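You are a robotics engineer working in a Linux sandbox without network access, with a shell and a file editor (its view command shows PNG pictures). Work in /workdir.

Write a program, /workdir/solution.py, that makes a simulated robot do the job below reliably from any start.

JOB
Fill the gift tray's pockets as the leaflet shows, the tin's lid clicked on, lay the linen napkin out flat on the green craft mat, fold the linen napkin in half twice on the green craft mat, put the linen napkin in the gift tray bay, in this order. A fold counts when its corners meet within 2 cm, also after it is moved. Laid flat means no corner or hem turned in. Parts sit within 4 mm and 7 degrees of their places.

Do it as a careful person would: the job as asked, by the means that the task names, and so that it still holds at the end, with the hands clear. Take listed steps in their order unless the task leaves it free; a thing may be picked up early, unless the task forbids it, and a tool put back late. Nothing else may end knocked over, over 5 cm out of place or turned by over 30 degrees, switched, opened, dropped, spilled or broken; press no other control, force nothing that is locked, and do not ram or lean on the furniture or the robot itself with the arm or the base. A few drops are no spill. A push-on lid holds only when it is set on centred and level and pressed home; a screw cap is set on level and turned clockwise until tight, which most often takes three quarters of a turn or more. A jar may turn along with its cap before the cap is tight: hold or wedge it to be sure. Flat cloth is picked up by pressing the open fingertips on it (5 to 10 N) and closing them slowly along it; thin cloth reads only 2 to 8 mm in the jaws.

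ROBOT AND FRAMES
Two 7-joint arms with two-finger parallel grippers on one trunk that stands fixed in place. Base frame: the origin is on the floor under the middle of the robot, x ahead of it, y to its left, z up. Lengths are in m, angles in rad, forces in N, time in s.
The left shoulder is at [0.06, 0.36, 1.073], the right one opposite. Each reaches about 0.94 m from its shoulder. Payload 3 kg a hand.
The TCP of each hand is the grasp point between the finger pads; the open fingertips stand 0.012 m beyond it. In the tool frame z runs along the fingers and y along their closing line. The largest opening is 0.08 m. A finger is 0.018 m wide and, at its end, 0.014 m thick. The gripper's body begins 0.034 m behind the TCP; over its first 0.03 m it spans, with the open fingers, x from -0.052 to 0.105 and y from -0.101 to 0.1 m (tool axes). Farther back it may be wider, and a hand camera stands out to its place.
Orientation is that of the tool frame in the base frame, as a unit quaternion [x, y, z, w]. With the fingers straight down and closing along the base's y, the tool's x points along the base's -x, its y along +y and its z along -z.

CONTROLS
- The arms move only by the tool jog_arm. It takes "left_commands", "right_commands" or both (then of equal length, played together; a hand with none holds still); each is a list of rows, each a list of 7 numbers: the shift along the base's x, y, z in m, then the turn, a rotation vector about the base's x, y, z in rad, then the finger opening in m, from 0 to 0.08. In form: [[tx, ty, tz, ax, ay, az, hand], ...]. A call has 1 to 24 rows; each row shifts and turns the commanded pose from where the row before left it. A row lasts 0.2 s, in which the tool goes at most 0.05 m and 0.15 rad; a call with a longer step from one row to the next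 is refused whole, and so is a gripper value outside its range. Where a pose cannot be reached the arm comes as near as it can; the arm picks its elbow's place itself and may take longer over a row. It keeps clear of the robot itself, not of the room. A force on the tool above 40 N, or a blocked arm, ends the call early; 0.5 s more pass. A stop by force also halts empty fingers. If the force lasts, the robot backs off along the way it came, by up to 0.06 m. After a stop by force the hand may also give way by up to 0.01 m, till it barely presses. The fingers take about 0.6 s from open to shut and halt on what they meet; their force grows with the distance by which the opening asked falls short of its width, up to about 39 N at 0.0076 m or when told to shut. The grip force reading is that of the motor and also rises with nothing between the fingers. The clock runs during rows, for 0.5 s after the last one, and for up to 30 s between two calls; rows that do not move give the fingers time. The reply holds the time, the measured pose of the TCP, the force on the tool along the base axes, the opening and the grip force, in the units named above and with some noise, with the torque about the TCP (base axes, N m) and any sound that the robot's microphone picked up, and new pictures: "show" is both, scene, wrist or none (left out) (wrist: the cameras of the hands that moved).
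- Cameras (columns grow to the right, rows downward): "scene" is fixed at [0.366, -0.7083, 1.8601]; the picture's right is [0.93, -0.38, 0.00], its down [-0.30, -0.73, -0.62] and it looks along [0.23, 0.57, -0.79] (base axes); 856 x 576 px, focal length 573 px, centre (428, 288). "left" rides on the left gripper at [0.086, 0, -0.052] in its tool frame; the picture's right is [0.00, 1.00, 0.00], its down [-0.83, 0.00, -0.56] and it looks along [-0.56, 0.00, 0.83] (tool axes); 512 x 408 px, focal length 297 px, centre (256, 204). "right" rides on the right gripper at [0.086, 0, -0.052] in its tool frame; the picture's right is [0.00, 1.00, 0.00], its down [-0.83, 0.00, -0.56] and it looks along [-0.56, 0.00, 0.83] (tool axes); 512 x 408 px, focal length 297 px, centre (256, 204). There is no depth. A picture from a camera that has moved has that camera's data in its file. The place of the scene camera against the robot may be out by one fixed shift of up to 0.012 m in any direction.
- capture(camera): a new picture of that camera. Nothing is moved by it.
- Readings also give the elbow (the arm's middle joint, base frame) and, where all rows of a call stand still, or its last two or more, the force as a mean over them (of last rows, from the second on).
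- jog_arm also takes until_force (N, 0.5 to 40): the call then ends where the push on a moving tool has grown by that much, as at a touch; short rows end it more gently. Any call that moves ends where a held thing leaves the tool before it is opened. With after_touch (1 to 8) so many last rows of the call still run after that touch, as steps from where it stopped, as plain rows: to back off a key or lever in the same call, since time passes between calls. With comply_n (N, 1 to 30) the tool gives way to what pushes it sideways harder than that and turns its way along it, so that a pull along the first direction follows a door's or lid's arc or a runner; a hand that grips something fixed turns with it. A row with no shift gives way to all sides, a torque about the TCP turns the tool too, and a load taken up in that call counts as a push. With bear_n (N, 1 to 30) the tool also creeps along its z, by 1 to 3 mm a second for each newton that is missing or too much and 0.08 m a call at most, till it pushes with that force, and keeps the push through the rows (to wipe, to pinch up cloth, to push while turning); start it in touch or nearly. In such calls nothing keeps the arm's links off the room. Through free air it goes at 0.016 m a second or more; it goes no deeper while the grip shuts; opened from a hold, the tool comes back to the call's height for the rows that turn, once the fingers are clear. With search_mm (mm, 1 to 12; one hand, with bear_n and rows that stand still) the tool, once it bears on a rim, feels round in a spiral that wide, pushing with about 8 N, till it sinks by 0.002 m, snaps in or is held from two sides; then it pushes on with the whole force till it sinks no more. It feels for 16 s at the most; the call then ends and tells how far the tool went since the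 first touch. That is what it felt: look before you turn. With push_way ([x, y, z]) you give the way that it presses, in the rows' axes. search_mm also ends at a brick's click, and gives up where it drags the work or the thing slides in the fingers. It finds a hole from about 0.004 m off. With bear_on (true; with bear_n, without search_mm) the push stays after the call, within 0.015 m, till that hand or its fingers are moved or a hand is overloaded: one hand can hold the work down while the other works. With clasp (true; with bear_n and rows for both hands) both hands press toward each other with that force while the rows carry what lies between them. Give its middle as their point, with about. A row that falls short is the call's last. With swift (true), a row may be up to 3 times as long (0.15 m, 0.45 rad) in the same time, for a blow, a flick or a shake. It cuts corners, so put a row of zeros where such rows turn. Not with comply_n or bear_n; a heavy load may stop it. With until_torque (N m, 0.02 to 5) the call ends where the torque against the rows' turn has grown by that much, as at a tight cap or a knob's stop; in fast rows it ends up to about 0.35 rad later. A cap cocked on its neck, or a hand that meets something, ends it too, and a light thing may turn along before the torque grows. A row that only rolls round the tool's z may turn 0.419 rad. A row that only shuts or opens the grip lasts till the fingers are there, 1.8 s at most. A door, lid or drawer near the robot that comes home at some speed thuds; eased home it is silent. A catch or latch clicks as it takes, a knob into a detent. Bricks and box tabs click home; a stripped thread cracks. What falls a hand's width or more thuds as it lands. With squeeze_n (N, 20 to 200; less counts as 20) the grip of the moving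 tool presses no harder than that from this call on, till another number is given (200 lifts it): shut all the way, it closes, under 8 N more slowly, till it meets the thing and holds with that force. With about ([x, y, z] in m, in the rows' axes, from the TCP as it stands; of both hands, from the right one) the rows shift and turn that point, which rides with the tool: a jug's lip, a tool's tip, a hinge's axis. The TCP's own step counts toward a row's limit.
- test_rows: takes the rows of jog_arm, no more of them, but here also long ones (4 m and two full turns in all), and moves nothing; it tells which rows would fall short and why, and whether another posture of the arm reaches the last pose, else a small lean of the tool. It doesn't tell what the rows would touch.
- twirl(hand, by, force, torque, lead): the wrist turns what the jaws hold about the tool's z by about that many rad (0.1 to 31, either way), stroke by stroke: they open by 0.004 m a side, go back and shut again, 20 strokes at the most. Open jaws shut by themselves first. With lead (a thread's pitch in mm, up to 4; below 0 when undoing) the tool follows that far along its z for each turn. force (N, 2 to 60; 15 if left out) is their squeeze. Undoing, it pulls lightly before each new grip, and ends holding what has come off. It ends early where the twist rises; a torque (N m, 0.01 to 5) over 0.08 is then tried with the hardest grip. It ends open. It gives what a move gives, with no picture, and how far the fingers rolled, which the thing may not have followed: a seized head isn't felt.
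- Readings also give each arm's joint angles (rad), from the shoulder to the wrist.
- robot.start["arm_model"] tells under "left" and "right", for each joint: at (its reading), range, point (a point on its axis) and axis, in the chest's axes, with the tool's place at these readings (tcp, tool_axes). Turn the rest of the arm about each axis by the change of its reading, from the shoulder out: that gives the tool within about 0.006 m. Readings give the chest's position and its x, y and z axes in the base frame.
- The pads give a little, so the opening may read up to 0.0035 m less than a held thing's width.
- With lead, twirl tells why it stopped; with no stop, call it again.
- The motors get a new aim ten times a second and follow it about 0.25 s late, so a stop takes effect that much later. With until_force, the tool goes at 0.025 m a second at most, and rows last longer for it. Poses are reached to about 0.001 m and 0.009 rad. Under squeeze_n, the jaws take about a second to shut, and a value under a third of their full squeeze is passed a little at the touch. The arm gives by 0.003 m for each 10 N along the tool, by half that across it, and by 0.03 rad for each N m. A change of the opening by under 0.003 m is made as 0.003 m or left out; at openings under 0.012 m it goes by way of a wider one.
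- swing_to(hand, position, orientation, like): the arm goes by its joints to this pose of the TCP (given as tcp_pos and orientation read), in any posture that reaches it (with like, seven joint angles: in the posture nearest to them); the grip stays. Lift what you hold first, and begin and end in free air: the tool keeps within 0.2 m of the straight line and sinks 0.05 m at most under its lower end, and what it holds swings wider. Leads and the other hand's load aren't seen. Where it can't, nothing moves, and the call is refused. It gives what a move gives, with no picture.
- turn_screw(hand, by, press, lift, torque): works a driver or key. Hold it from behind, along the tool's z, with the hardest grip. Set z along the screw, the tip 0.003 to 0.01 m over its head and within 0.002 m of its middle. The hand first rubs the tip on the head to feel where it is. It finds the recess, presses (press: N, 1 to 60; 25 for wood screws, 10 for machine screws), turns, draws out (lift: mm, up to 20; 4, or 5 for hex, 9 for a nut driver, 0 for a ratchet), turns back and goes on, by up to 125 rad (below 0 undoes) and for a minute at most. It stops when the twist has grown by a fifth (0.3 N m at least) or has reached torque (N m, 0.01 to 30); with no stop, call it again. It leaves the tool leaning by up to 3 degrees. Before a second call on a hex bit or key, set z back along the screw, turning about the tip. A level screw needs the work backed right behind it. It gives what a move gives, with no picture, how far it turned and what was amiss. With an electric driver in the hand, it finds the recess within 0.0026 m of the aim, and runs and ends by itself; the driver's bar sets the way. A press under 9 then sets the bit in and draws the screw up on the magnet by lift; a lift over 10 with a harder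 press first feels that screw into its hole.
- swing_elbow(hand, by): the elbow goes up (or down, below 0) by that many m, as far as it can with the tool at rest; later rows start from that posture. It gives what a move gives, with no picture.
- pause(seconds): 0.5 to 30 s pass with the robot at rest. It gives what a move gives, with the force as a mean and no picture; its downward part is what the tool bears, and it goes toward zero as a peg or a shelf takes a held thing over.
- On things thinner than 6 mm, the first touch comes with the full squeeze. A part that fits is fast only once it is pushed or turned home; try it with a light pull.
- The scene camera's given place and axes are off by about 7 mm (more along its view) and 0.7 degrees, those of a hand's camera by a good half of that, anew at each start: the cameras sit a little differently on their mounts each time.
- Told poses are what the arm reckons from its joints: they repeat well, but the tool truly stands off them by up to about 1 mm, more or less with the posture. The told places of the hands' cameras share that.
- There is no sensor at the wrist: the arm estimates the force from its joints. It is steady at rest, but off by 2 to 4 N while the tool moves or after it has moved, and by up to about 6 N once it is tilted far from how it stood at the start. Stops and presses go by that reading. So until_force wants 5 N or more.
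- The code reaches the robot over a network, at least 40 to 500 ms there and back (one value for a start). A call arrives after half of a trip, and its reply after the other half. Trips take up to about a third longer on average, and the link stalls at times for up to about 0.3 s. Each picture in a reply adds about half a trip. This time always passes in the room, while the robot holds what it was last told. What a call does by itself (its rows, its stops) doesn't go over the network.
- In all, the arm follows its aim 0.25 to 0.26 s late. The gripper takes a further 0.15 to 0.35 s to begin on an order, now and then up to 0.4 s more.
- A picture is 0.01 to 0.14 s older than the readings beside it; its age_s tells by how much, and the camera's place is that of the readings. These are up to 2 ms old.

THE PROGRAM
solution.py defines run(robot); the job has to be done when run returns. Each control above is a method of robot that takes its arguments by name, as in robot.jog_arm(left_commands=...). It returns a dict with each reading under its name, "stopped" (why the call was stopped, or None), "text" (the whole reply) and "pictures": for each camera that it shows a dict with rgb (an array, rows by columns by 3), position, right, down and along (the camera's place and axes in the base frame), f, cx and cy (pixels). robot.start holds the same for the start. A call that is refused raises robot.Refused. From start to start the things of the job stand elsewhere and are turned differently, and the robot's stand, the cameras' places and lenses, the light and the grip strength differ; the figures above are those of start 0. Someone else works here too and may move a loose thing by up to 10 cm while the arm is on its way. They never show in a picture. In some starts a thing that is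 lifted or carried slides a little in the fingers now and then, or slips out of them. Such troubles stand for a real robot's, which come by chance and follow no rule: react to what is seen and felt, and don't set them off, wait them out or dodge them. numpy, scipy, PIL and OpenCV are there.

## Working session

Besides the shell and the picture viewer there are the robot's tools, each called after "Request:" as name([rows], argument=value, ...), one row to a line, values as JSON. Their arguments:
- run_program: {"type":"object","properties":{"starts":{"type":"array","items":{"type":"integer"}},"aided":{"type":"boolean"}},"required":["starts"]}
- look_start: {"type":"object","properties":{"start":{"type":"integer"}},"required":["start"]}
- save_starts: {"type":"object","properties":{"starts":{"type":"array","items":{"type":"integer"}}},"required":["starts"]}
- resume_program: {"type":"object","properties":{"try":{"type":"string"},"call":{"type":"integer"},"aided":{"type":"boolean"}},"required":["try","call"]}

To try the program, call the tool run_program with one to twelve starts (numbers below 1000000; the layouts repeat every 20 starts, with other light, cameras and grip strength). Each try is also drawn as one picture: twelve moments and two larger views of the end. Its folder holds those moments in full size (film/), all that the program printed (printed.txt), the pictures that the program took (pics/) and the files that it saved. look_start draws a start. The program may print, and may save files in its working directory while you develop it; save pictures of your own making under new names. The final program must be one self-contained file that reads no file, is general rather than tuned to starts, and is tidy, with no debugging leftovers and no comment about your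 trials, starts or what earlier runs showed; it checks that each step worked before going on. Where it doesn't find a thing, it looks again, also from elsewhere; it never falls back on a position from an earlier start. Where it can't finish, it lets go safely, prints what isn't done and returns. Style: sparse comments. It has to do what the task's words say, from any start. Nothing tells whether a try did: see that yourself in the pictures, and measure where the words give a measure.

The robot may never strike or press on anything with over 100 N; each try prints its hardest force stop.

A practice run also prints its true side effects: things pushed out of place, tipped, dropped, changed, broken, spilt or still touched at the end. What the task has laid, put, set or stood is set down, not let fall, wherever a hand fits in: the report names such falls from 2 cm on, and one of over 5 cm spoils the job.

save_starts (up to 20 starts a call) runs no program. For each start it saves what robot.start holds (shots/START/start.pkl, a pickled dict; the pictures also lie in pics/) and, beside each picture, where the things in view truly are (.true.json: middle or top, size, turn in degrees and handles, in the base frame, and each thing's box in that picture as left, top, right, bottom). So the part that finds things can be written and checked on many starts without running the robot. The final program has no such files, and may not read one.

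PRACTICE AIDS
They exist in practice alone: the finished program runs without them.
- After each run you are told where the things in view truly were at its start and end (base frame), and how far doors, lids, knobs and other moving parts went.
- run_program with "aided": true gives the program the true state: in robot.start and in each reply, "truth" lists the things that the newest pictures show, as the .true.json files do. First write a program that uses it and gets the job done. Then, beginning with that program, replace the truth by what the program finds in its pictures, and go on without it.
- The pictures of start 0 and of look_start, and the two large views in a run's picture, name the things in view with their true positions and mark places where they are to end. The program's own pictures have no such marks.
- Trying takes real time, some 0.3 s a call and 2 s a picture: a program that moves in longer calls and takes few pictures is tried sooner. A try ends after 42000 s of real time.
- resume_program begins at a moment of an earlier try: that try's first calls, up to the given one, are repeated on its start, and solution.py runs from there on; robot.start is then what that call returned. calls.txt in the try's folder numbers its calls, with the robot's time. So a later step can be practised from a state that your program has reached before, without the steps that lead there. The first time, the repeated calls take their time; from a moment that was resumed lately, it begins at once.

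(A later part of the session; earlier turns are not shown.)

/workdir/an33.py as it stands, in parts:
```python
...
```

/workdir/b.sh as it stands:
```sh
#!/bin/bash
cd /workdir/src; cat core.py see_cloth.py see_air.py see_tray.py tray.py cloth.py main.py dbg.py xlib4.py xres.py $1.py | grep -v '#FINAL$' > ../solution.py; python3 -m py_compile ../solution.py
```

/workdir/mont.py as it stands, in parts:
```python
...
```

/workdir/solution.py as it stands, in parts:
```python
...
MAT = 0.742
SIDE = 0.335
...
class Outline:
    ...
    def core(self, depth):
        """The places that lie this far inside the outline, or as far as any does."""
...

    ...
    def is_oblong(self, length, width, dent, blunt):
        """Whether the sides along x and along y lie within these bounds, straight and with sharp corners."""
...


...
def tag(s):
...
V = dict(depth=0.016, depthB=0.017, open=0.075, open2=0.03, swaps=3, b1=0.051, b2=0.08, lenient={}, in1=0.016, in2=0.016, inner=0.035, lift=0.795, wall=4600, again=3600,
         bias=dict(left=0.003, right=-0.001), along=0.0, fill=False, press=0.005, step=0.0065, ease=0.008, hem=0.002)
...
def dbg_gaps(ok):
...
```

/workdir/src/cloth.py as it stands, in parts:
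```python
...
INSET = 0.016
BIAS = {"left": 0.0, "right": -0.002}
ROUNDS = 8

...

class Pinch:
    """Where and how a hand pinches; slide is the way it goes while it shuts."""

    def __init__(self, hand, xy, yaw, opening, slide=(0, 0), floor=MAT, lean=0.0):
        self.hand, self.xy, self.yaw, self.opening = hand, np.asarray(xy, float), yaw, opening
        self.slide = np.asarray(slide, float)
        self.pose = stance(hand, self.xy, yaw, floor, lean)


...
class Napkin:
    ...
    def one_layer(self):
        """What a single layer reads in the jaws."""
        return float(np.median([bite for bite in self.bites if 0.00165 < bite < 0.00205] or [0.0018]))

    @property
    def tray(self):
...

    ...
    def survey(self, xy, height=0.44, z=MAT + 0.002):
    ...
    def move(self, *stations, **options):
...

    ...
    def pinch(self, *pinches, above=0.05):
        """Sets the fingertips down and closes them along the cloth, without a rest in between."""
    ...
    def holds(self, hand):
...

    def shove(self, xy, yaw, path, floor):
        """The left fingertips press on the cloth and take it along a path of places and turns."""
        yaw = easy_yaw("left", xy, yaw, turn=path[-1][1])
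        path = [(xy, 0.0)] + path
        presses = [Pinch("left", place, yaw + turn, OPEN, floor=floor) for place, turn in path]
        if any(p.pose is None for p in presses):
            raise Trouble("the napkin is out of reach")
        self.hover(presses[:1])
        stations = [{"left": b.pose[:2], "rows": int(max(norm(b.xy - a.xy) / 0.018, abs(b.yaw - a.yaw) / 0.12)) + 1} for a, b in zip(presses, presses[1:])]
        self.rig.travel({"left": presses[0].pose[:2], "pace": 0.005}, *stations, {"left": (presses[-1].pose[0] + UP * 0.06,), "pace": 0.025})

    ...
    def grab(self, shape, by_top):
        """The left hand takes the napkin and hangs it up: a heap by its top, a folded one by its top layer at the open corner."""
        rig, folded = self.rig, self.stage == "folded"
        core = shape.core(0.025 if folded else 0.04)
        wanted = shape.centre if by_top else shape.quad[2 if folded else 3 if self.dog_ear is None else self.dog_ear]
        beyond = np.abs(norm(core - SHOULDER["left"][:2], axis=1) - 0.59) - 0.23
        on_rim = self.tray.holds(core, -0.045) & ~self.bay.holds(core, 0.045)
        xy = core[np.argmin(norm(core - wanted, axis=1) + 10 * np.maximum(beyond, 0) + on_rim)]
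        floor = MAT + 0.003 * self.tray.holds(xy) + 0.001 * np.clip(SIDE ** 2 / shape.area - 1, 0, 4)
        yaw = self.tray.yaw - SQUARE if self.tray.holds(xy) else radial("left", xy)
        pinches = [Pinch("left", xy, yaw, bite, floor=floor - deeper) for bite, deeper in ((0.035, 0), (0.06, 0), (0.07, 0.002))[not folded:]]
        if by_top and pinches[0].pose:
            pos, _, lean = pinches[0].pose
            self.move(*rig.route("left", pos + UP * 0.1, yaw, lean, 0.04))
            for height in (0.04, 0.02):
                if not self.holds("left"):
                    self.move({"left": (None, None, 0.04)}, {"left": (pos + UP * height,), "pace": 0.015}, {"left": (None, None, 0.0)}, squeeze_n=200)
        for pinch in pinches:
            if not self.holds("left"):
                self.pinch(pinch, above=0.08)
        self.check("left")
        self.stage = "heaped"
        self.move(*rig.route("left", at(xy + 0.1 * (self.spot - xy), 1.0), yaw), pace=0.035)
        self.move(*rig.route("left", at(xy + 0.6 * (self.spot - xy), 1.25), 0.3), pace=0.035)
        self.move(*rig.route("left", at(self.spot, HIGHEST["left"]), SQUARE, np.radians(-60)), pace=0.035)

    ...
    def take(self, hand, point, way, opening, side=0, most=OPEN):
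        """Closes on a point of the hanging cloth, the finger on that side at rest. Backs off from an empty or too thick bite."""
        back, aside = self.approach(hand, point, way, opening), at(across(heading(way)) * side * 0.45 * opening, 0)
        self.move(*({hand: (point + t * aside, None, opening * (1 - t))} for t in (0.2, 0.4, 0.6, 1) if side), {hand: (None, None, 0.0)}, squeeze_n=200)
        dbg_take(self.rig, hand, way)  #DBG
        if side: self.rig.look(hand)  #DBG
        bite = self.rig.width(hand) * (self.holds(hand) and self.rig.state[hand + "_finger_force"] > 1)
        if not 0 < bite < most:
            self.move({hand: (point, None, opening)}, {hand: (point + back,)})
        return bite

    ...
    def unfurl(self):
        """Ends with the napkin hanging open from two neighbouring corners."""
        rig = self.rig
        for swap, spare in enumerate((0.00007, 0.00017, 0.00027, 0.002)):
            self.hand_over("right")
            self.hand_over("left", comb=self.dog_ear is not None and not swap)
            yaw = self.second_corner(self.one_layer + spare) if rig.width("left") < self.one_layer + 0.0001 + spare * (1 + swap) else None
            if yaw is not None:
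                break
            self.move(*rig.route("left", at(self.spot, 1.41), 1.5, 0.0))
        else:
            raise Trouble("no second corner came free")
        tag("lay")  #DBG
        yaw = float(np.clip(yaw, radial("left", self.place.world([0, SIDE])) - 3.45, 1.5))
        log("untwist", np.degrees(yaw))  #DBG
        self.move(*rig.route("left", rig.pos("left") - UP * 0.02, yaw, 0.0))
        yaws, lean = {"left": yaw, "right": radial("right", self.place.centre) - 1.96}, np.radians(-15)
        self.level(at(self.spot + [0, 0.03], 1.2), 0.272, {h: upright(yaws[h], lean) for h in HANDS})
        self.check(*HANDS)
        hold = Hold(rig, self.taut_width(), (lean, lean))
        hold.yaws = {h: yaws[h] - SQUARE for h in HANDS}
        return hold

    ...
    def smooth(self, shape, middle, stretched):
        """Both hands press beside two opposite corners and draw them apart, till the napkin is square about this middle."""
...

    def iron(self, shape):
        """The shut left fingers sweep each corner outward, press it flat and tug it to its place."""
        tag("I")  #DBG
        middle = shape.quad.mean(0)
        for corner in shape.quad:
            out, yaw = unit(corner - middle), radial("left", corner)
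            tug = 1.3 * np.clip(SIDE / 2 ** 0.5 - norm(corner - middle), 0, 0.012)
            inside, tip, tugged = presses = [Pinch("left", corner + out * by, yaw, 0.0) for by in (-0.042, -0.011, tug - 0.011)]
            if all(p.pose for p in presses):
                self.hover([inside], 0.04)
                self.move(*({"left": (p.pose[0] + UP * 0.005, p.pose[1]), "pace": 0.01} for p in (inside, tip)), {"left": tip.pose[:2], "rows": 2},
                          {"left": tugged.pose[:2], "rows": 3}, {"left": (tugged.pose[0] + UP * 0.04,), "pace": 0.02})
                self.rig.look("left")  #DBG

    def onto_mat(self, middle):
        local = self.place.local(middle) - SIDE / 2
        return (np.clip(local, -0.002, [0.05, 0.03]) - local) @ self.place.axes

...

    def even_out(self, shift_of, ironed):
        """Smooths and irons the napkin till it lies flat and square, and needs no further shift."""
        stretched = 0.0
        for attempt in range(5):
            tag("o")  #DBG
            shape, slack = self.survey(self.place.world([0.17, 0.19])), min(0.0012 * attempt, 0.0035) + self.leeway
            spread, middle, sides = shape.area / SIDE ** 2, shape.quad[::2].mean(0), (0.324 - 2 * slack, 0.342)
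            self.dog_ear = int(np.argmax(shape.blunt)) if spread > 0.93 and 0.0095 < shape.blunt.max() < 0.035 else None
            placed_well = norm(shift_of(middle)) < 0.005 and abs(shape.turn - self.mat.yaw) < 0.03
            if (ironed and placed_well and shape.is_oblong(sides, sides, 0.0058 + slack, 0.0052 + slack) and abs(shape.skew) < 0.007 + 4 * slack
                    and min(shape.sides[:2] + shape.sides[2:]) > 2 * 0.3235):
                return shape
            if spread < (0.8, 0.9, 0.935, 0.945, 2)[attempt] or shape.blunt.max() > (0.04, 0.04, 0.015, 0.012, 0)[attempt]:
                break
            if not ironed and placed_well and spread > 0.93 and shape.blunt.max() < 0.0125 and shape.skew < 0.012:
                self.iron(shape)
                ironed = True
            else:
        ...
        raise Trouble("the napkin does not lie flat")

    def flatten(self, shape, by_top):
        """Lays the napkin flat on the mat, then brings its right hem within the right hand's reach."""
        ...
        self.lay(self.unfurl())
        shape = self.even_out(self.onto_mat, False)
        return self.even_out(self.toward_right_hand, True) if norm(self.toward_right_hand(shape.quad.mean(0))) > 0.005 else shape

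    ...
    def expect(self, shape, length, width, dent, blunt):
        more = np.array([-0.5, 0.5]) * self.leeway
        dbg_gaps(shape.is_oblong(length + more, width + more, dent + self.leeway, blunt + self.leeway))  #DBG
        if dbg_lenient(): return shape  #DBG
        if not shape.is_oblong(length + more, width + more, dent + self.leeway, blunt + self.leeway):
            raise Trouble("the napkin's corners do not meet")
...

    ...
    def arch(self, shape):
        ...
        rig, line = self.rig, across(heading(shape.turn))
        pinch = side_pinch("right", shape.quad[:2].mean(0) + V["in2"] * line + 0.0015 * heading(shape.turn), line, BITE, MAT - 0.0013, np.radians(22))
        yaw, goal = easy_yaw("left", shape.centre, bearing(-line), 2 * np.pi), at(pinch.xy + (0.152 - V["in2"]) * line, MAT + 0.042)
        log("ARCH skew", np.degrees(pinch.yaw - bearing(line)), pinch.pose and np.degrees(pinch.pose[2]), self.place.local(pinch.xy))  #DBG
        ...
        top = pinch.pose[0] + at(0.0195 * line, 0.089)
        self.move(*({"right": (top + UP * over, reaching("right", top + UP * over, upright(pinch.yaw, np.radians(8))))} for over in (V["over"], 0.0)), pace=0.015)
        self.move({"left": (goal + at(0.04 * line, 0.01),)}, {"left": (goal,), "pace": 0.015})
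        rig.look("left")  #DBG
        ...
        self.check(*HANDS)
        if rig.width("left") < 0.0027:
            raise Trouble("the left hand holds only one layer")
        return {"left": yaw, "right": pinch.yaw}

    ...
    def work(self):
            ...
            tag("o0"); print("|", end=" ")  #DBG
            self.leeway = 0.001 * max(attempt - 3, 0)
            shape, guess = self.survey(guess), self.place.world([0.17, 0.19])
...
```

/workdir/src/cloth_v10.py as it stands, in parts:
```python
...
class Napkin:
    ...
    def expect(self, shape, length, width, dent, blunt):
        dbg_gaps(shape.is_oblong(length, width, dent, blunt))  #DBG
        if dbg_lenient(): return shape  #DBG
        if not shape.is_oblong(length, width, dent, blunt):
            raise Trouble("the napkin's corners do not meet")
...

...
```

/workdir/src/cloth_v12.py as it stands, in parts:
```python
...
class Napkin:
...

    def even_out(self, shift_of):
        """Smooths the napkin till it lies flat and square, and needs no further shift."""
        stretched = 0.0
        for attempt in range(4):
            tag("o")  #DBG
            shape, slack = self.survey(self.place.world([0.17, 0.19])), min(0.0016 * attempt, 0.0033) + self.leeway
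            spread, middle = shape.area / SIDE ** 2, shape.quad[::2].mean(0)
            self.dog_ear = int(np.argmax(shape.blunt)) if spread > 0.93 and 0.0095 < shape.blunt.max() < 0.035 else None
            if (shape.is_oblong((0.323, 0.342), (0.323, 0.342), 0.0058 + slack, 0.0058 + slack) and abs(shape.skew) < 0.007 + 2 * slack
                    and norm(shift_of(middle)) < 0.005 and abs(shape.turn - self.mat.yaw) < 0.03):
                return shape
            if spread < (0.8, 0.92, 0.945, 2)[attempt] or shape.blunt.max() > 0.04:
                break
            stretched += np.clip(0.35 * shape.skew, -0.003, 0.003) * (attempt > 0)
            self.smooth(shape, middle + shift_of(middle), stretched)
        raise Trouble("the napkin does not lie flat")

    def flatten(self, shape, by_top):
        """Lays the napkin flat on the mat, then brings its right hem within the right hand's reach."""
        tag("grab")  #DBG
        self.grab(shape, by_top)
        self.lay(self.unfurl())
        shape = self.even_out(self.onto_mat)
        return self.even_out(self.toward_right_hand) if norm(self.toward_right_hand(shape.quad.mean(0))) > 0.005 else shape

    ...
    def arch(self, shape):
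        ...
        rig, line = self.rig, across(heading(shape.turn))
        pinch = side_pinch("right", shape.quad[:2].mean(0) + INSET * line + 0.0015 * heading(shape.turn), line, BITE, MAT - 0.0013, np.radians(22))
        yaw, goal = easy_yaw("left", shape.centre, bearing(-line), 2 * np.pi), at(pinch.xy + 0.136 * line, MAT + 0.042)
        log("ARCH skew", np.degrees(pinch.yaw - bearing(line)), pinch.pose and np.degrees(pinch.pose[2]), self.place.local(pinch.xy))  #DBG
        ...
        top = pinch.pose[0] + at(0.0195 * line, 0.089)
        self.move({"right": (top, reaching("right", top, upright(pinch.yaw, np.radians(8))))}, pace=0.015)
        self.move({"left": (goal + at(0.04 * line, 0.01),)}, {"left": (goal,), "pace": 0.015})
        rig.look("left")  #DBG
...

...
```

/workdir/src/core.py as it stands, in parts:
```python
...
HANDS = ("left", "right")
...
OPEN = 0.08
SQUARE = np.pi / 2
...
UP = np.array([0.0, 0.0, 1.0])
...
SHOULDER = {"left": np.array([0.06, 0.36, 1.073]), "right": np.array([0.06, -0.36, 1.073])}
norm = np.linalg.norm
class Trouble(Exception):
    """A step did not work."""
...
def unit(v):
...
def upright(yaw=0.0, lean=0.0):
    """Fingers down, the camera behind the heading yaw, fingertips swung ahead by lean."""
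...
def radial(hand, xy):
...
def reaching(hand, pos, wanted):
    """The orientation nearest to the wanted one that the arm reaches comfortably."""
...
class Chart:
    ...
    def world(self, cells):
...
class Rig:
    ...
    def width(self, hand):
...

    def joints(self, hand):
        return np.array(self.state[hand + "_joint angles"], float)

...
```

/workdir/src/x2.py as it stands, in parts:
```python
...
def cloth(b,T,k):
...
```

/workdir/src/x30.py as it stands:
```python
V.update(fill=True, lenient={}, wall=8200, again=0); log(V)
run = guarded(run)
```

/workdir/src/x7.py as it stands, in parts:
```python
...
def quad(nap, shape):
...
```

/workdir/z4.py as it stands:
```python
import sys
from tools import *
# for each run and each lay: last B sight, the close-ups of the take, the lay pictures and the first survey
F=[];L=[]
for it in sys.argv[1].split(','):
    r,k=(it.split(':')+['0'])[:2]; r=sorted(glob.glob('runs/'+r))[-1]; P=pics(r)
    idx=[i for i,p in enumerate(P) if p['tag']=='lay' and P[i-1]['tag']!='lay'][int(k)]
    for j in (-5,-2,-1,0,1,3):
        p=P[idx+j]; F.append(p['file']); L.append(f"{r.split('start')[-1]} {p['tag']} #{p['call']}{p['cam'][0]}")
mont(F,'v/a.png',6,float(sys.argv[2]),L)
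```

View /workdir/v/a.png

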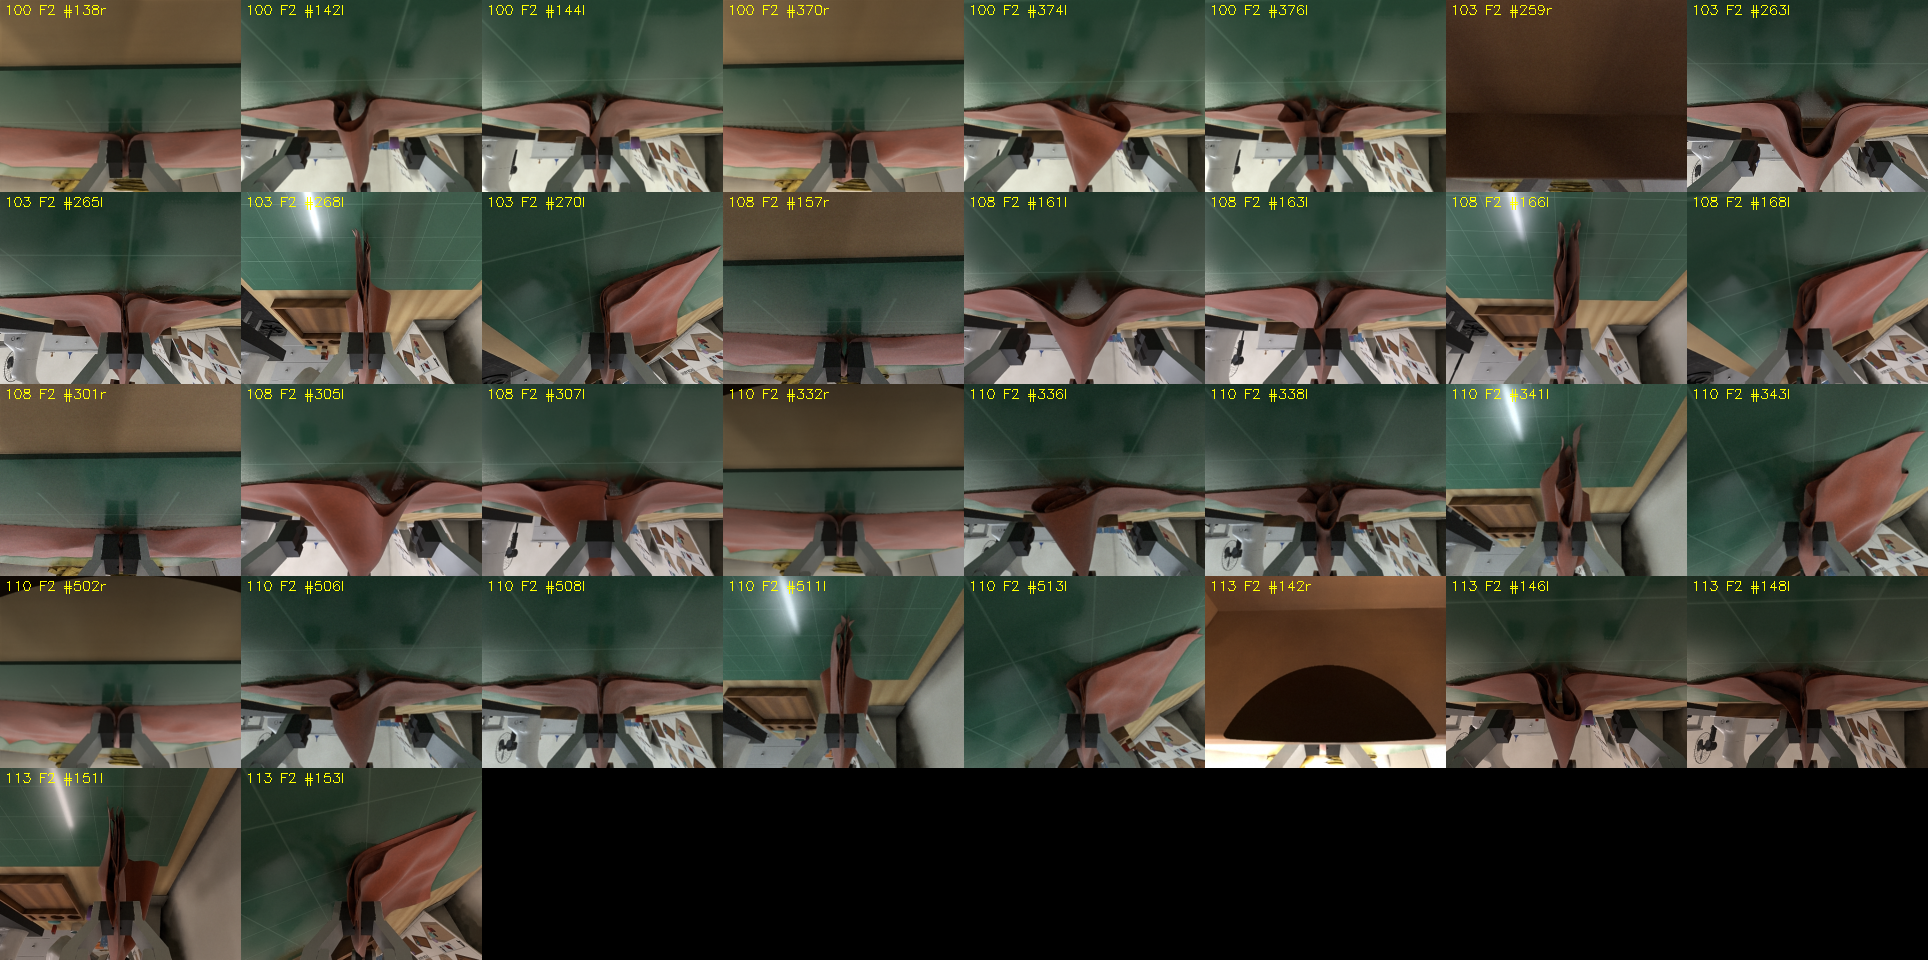

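```bash
cd /workdir; for s in 103 113 110; do grep -A1 "^SHAPE o2" runs/055_start$s/log.txt | grep -v "^--" | cut -c1-200; done; echo; for r in runs/051_* runs/053_* runs/054_*; do grep -A1 "^SHAPE o2 " $r/log.txt | grep -v "^--" | paste - - | sed -E 's/SHAPE o2 //; s/ at .*top ([0-9]+)\tGAPS o2/ top \1 GAP/; s/, /,/g' | cut -c1-105 | sed "s|^|${r#runs/} |"; done | sort -t' ' -k14 -n | awk '{print}' | sed 's/_start/\//' ; python3 tools.py '055_start103,055_start113,055_start110,054_start80,054_start84,054_start90' o2 4 0.9
```

```text
SHAPE o2 [165, 171, 173, 168] skew 8 dent 7.8 blunt [2, 2, 3, 1] area 0.257 at [24, 20] open 0.25 true [0, 51, 8, 47] 4 z [1, 1, 1, 1] top 33
GAPS o2 51 True [[19, 3, 0], [23, -4, 0], [-14, -2, 0], [-28, 3, 0]] 33
SHAPE o2 [166, 171, 171, 171] skew 2 dent 4.8 blunt [2, 1, 4, 1] area 0.259 at [103, 20] open 0.26 true [0, 30, 11, 24] 6 z [2, 3, 3, 2] top 21
GAPS o2 30 True [[5, 5, 1], [-19, 7, 0], [4, -6, 0], [9, -5, 1]] 21
SHAPE o2 [166, 181, 205, 198] skew 3 dent 29.4 blunt [2, 22, 32, 7] area 0.292 at [106, 36] open 0.3 true [94, 34, 87, 0] -6 z [1, 1, 7, 7] top 41
GAPS o2 93 False [[34, -27, -1], [-7, 50, 5], [-32, 20, -1], [4, -43, -1]] 41
SHAPE o2 [165, 168, 174, 172] skew 5 dent 4.3 blunt [2, 6, 3, 3] area 0.256 at [109, 34] open 0.25 true [0, 20, 0, 20] 0 z [1, 2, 2, 1] top 19
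GAPS o2 20 True [[7, 2, -2], [5, 0, -3], [-12, -5, -3], [-1, 2, 7]] 19

051/45 [166,170,167,170] skew 1 dent 3.9 blunt [2,1,1,1] area 0.253 top 15 GAP 12 True [[3,1,2],[-9,0,-2],[2,-1,
053/60 [168,170,171,170] skew 4 dent 3.5 blunt [1,2,4,1] area 0.257 top 17 GAP 12 True [[-6,-3,0],[1,-3,0],[5,2,
054/90 [164,169,172,171] skew 4 dent 4.9 blunt [1,5,3,0] area 0.255 top 17 GAP 12 True [[2,6,2],[-8,-1,-2],[3,-6
053/61 [168,172,168,169] skew 6 dent 2.5 blunt [3,4,3,0] area 0.254 top 17 GAP 13 True [[2,3,1],[4,-3,1],[1,-3,0
053/64 [167,168,168,171] skew 2 dent 5.2 blunt [1,1,3,2] area 0.253 top 17 GAP 13 True [[6,2,2],[3,2,3],[-7,-1,-
053/73 [166,170,173,169] skew 2 dent 4.4 blunt [2,5,2,1] area 0.256 top 17 GAP 13 True [[3,6,2],[-6,0,-2],[3,-7,
054/83 [169,173,169,166] skew 4 dent 3.8 blunt [1,1,2,1] area 0.256 top 20 GAP 13 True [[3,6,0],[4,-4,0],[3,-3,0
054/95 [170,173,170,168] skew 3 dent 2.7 blunt [2,1,3,1] area 0.259 top 17 GAP 13 True [[2,5,1],[3,-5,1],[4,-3,0
051/40 [165,169,171,172] skew 2 dent 4.8 blunt [1,0,4,1] area 0.257 top 16 GAP 14 True [[0,3,3],[-10,0,-2],[4,-2
054/96 [166,169,173,175] skew 1 dent 5.2 blunt [2,2,6,1] area 0.260 top 18 GAP 14 True [[0,6,1],[-8,-3,-1],[0,-2
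051/51 [167,173,171,168] skew -1 dent 5.3 blunt [2,1,2,1] area 0.258 top 21 GAP 15 True [[4,4,2],[-10,0,-1],[1,-
053/65 [168,175,173,165] skew 6 dent 4.0 blunt [1,3,2,1] area 0.258 top 17 GAP 15 True [[2,6,0],[3,2,0],[1,-9,0]
054/94 [166,170,170,174] skew 5 dent 4.6 blunt [2,2,7,1] area 0.258 top 19 GAP 15 True [[6,0,0],[1,4,0],[-9,1,0]
051/44 [165,169,168,169] skew 2 dent 4.3 blunt [2,1,1,1] area 0.252 top 17 GAP 16 True [[2,3,4],[-11,1,-2],[3,-2
051/54 [165,170,169,171] skew -2 dent 4.5 blunt [1,1,3,0] area 0.254 top 18 GAP 17 True [[3,-3,0],[5,-1,1],[2,3,
053/69 [163,171,177,173] skew 5 dent 7.4 blunt [1,8,4,1] area 0.261 top 19 GAP 17 True [[-2,10,2],[-5,-5,-2],[5,
053/71 [166,168,167,172] skew 2 dent 4.1 blunt [2,2,5,1] area 0.252 top 18 GAP 17 True [[-12,2,0],[4,-1,0],[5,-2
054/93 [164,170,175,173] skew 3 dent 7.3 blunt [2,7,5,0] area 0.260 top 25 GAP 17 True [[0,6,1],[-11,1,-2],[5,-7
054/94 [167,172,175,172] skew 8 dent 6.9 blunt [2,8,2,2] area 0.261 top 18 GAP 17 True [[6,6,0],[2,-9,-3],[-10,0
051/49 [165,171,171,175] skew 5 dent 5.1 blunt [2,1,6,1] area 0.260 top 20 GAP 19 True [[0,4,2],[-12,0,-1],[7,-3
053/74 [164,170,170,171] skew 1 dent 5.1 blunt [2,1,4,1] area 0.255 top 18 GAP 19 True [[3,3,2],[-12,2,-1],[4,-3
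051/50 [166,170,169,171] skew 1 dent 4.2 blunt [2,1,2,1] area 0.255 top 18 GAP 20 True [[4,5,2],[-13,2,-2],[4,-4
054/86 [170,172,172,174] skew -2 dent 8.7 blunt [2,5,11,1] area 0.262 top 22 GAP 20 False [[-1,9,0],[9,-3,0],[4,
054/84 [165,169,171,178] skew -1 dent 6.5 blunt [2,1,10,1] area 0.259 top 18 GAP 23 False [[8,-1,-1],[5,-3,-1],[
054/84 [165,168,172,178] skew -2 dent 7.1 blunt [3,1,11,3] area 0.260 top 20 GAP 27 False [[-2,4,1],[11,-5,0],[4
054/80 [169,173,172,166] skew 3 dent 4.3 blunt [1,4,2,1] area 0.258 top 18 GAP 37 True [[7,11,0],[8,7,0],[5,-3,0
```

View /workdir/v/a.png

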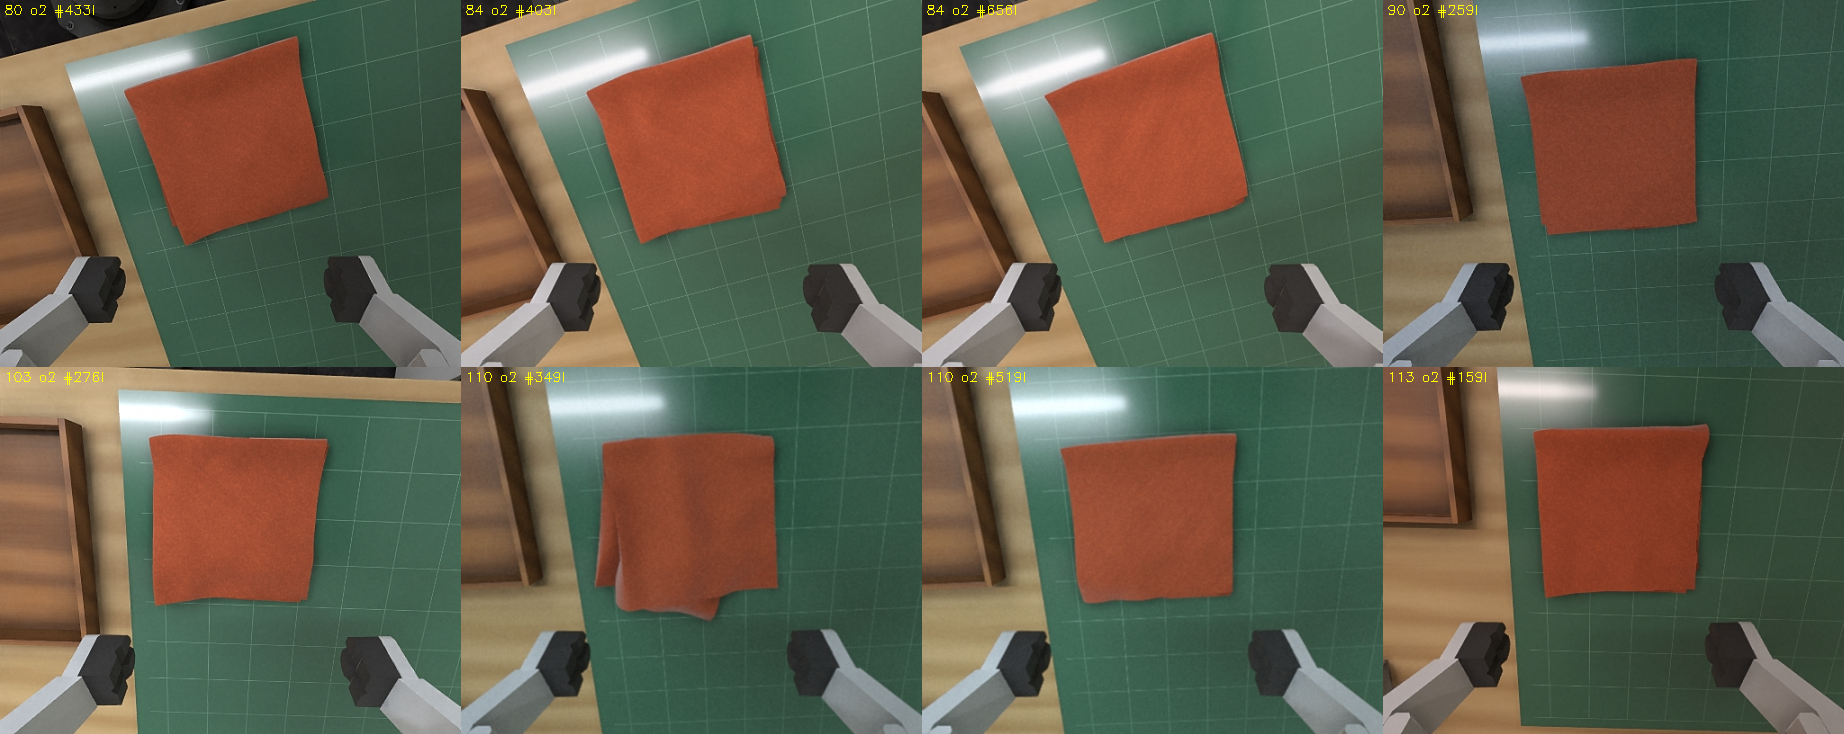

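```bash
cd /workdir; python3 an33.py '055*'; python3 an27.py '055*' | head -5 | cut -c1-200; python3 z4.py '055_start101:0,055_start101:1,055_start104:0' 0.55
```

```text
055/100 r19/26 l19/26 B19/26 =.98 | r19/26 l19/27 B19/6 =.96 | r19/27 l19/26 B19/26 =.98 |
055/101 r16/43 l22/42 r16/42 l19/43 B19/43 =.46 | r19/42 l16/42 r19/43 l19/42 B19/42 =.37 | r19/42 l16/43 B16/43 =.97 |
055/103 r18/19 l18/20 r18/19 l18/20 B18/20 =.95 | r18/20 l18/20
055/104 r16/42 l20/43 r16/42 l20/42 r16/42 l20/42 B23/7 B20/43 =.37 | r20/43 l16/42 B27/5 B23/17 r16/42 l20/43 B23/16 B23/5
055/105 r19/37 l19/36 r17/36 l19/36 r19/37 l19/36 B17/37 =.94 | r19/36 l19/36 B17/36 =.97 |
055/108 r21/32 l18/31 B19/32 B16/32 =.97 | r18/32 l18/31 B19/3 B18/8 =.97 | r18/32 l18/31
055/110 r22/5 l17/34 B17/34 =.98 | r17/35 l17/34 r17/35 l17/35 B17/35 =.98 | r17/34 l17/35 B17/35 =.0 |
055/113 r22/9 l16/38 B18/39 =.98 | r18/38 l18/38 B21/39 B18/38 =.99 | r18/39 l18/38 B18/39 =.91 |
055/101 0.37 A 0.0019/22 ['19@10'] BD (66, 36, 259, 312) err 3 w (1, -60) 85 [3, 4, 4, 5, 8]
055/104 0.37 A 0.002/16 ['23@24', '20@13'] BD (57, 29, 299, 324) err 2 w (-1, 198) 85 [2, 2, 2, 3, 3, 6]
055/101 0.46 A 0.0019/18 ['19@18'] BD (97, 71, 288, 312) err 2 w (-1, 22) 85 [2, 2, 4, 5]
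055/113 0.91 A 0.0018/18 ['18@12'] BD (29, 51, 283, 320) err 1 w (1, 155) -155 [12, 16]
055/105 0.94 A 0.0019/21 ['17@14'] BD (6, 21, 296, 316) err 1 w (-1, 155) 85 [0, 1, 0, 0, 0, 1, 4]
```

View /workdir/v/a.png

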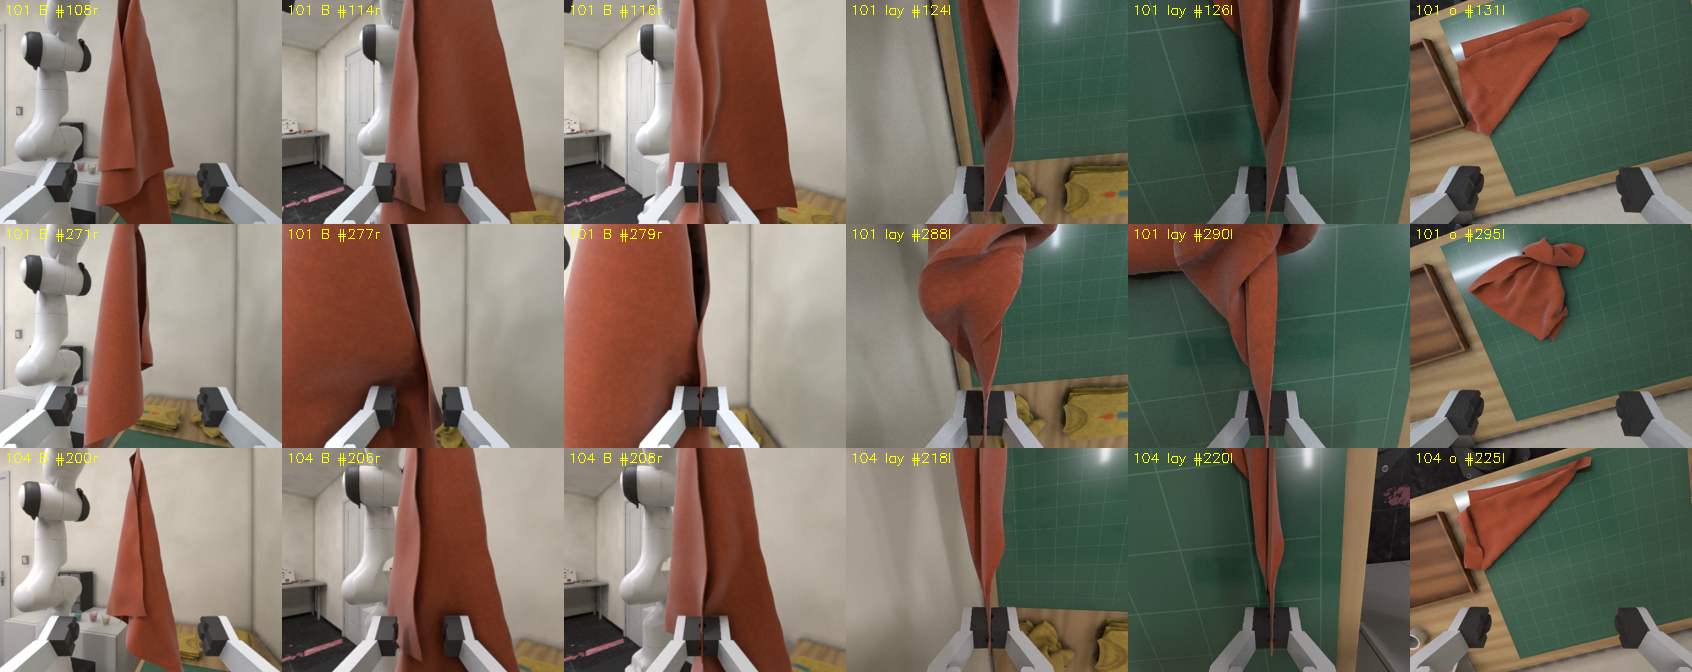

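```bash
cd /workdir; python3 - <<'E'
p='src/cloth.py'; s=open(p).read()
def rep(a,b):
    global s
    assert s.count(a)==1,(s.count(a),a); s=s.replace(a,b)
rep('''        """What a single layer reads in the jaws."""
        return float(np.median([bite for bite in self.bites if 0.00165 < bite < 0.00205] or [0.0018]))
''','''        """What a single layer reads in the jaws; a hard grip presses it thinner."""
        most = 0.00185 if self.rig.grip_force("left") > 40 else 0.00205
        return float(np.median([bite for bite in self.bites if 0.00165 < bite < most] or [0.0017]))
''')
rep('self.rig.state[hand + "_finger_force"] > 1','self.rig.grip_force(hand) > 1')
rep("self.one_layer + 0.0001 + spare * (1 + swap)","self.one_layer + 0.00025 + spare * swap")
a=s.index("    def iron("); b=s.index("    def onto_mat(")
s=s[:a]+'''    def tug(self, shape):
        """The left hand draws the other two corners outward, one after the other."""
        tag("I")  #DBG
        for corner in shape.quad[1::2]:
            out = corner - shape.quad.mean(0)
            xy, by = corner - 0.025 * unit(out), 0.004 + np.clip(SIDE / 2 ** 0.5 - norm(out), 0, 0.014)
            self.shove(xy, radial("left", xy), [(xy + by * unit(out), 0.0)], MAT, 0.012, near_lean(xy))

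'''+s[b:]
a=s.index("    def even_out("); b=s.index("    def flatten(")
s=s[:a]+'''    def even_out(self, shift_of):
        """Smooths the napkin till it lies flat and square, and needs no further shift."""
        stretched = 0.0
        for attempt, (least, bluntest) in enumerate(((0.8, 0.04), (0.9, 0.04), (0.93, 0.015), (0.945, 0.011), (np.inf, 0))):
            tag("o")  #DBG
            shape, slack = self.survey(self.place.world([0.17, 0.19])), min(0.0012 * attempt, 0.0035)
            spread, middle, sides = shape.area / SIDE ** 2, shape.quad[::2].mean(0), (0.324 - 2 * slack, 0.342)
            self.dog_ear = int(np.argmax(shape.blunt)) if spread > 0.93 and 0.0095 < shape.blunt.max() < 0.035 else None
            in_place = norm(shift_of(middle)) < 0.005 and abs(shape.turn - self.mat.yaw) < 0.03
            square = abs(shape.skew) < 0.007 + 4 * slack and min(shape.sides[:2] + shape.sides[2:]) / 2 > 0.3235
            if in_place and square and shape.is_oblong(sides, sides, 0.0058 + slack + self.leeway, 0.0058 + slack / 2 + self.leeway):
                return shape
            if spread < least or shape.blunt.max() > bluntest:
                break
            if attempt % 2 and in_place and shape.skew < 0.008 and shape.blunt.max() < 0.015:
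                self.tug(shape)
            else:
                stretched += np.clip(0.35 * shape.skew, -0.003, 0.003) * (attempt > 0)
                self.smooth(shape, middle + shift_of(middle), stretched)
        raise Trouble("the napkin does not lie flat")

'''+s[b:]
rep("self.even_out(self.onto_mat, False)","self.even_out(self.onto_mat)")
rep("self.even_out(self.toward_right_hand, True) if","self.even_out(self.toward_right_hand) if")
rep("""+ V["in2"] * line + 0.0015""","""+ INSET * line + 0.0015""")
rep("""(0.152 - V["in2"]) * line""","0.136 * line")
rep("""        self.move(*({"right": (top + UP * over, reaching("right", top + UP * over, upright(pinch.yaw, np.radians(8))))} for over in (V["over"], 0.0)), pace=0.015)
""","""        self.move({"right": (top, reaching("right", top, upright(pinch.yaw, np.radians(8))))}, pace=0.015)
""")
rep("""        if rig.width("left") < 0.0027:
            raise Trouble("the left hand holds only one layer")
""","""        if rig.width("left") < 0.0027 or max(map(rig.width, HANDS)) > 0.0049:
            raise Trouble("the hands do not hold both layers evenly")
""")
rep("def shove(self, xy, yaw, path, floor):","def shove(self, xy, yaw, path, floor, opening=OPEN, lean=0.0):")
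rep("""Pinch("left", place, yaw + turn, OPEN, floor=floor)""","""Pinch("left", place, yaw + turn, opening, floor=floor, lean=lean)""")
rep("""class Pinch:
""",'''def near_lean(xy):
    """Close to the shoulder, leaning back keeps the left wrist off its stop."""
    return -0.2 * (norm(xy - SHOULDER["left"][:2]) < 0.44)


class Pinch:
''')
rep("""        yaw = self.tray.yaw - SQUARE if self.tray.holds(xy) else radial("left", xy)
        pinches = [Pinch("left", xy, yaw, bite, floor=floor - deeper) for""","""        yaw, lean = (self.tray.yaw - SQUARE, 0.0) if self.tray.holds(xy) else (radial("left", xy), near_lean(xy))
        pinches = [Pinch("left", xy, yaw, bite, floor=floor - deeper, lean=lean) for""")
rep("""        more = np.array([-0.5, 0.5]) * self.leeway
        dbg_gaps(shape.is_oblong(length + more, width + more, dent + self.leeway, blunt + self.leeway))  #DBG
""","""        dbg_gaps(shape.is_oblong(length, width, dent, blunt))  #DBG
""")
rep("if not shape.is_oblong(length + more, width + more, dent + self.leeway, blunt + self.leeway):","if not shape.is_oblong(length, width, dent, blunt):")
rep("self.leeway = 0.001 * max(attempt - 3, 0)","self.leeway = 0.0006 * min(attempt, 4)")
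rep("ROUNDS = 8","ROUNDS = 10")
open(p,'w').write(s)
p='src/core.py'; s=open(p).read()
rep("""    def joints(self, hand):""","""    def grip_force(self, hand):
        return float(self.state[hand + "_finger_force"])

    def joints(self, hand):""")
open(p,'w').write(s)
E
grep -n "finger_force" src/tray.py src/core.py src/cloth.py; grep -n "def easy_yaw" -A10 src/core.py; ./b.sh x30; sed -i 's/fill=True/fill=False/' solution.py; timeout 900 python3 mock.py 3 1 13 2>&1 | tail -12 | cut -c1-250; grep -c "^## I" mockdir/log.txt
```

```text
src/core.py:203:        return float(self.state[hand + "_finger_force"])
91:def easy_yaw(hand, xy, yaw, period=np.pi, turn=0.0):
92-    """The equivalent yaw that suits the wrist best, also after a further turn."""
93-    return min((yaw + k * period for k in range(-4, 5)), key=lambda y: abs(y + turn / 2 - radial(hand, xy))
94-               + 30 * max(0.0, 0.3 - min(wrist_room(hand, xy, y), wrist_room(hand, xy, y + turn))))
95-
96-
97-class View:
98-    """A picture with the pose of its camera."""
99-
100-    def __init__(self, picture, mount=None, opening=OPEN):
101-        self.rgb = np.asarray(picture["rgb"])
start 3
filled | .b20=100 =100 =100 =100 o1:139+ w30/30 o2:442+ C o3:442+ DONE@3  t 245
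start 1
filled | .b20=100 =100 o1:139+ w30/30   ! F2 right [ 0.405 -0.175  0.944] 0.228 -0.63
o2:442+ C o3:442+ DONE@2  t 226
start 13
filled | .b20=100 =100 o1:139+ w30/30 o2:442+ C o3:442+ DONE@2  t 228
0
```

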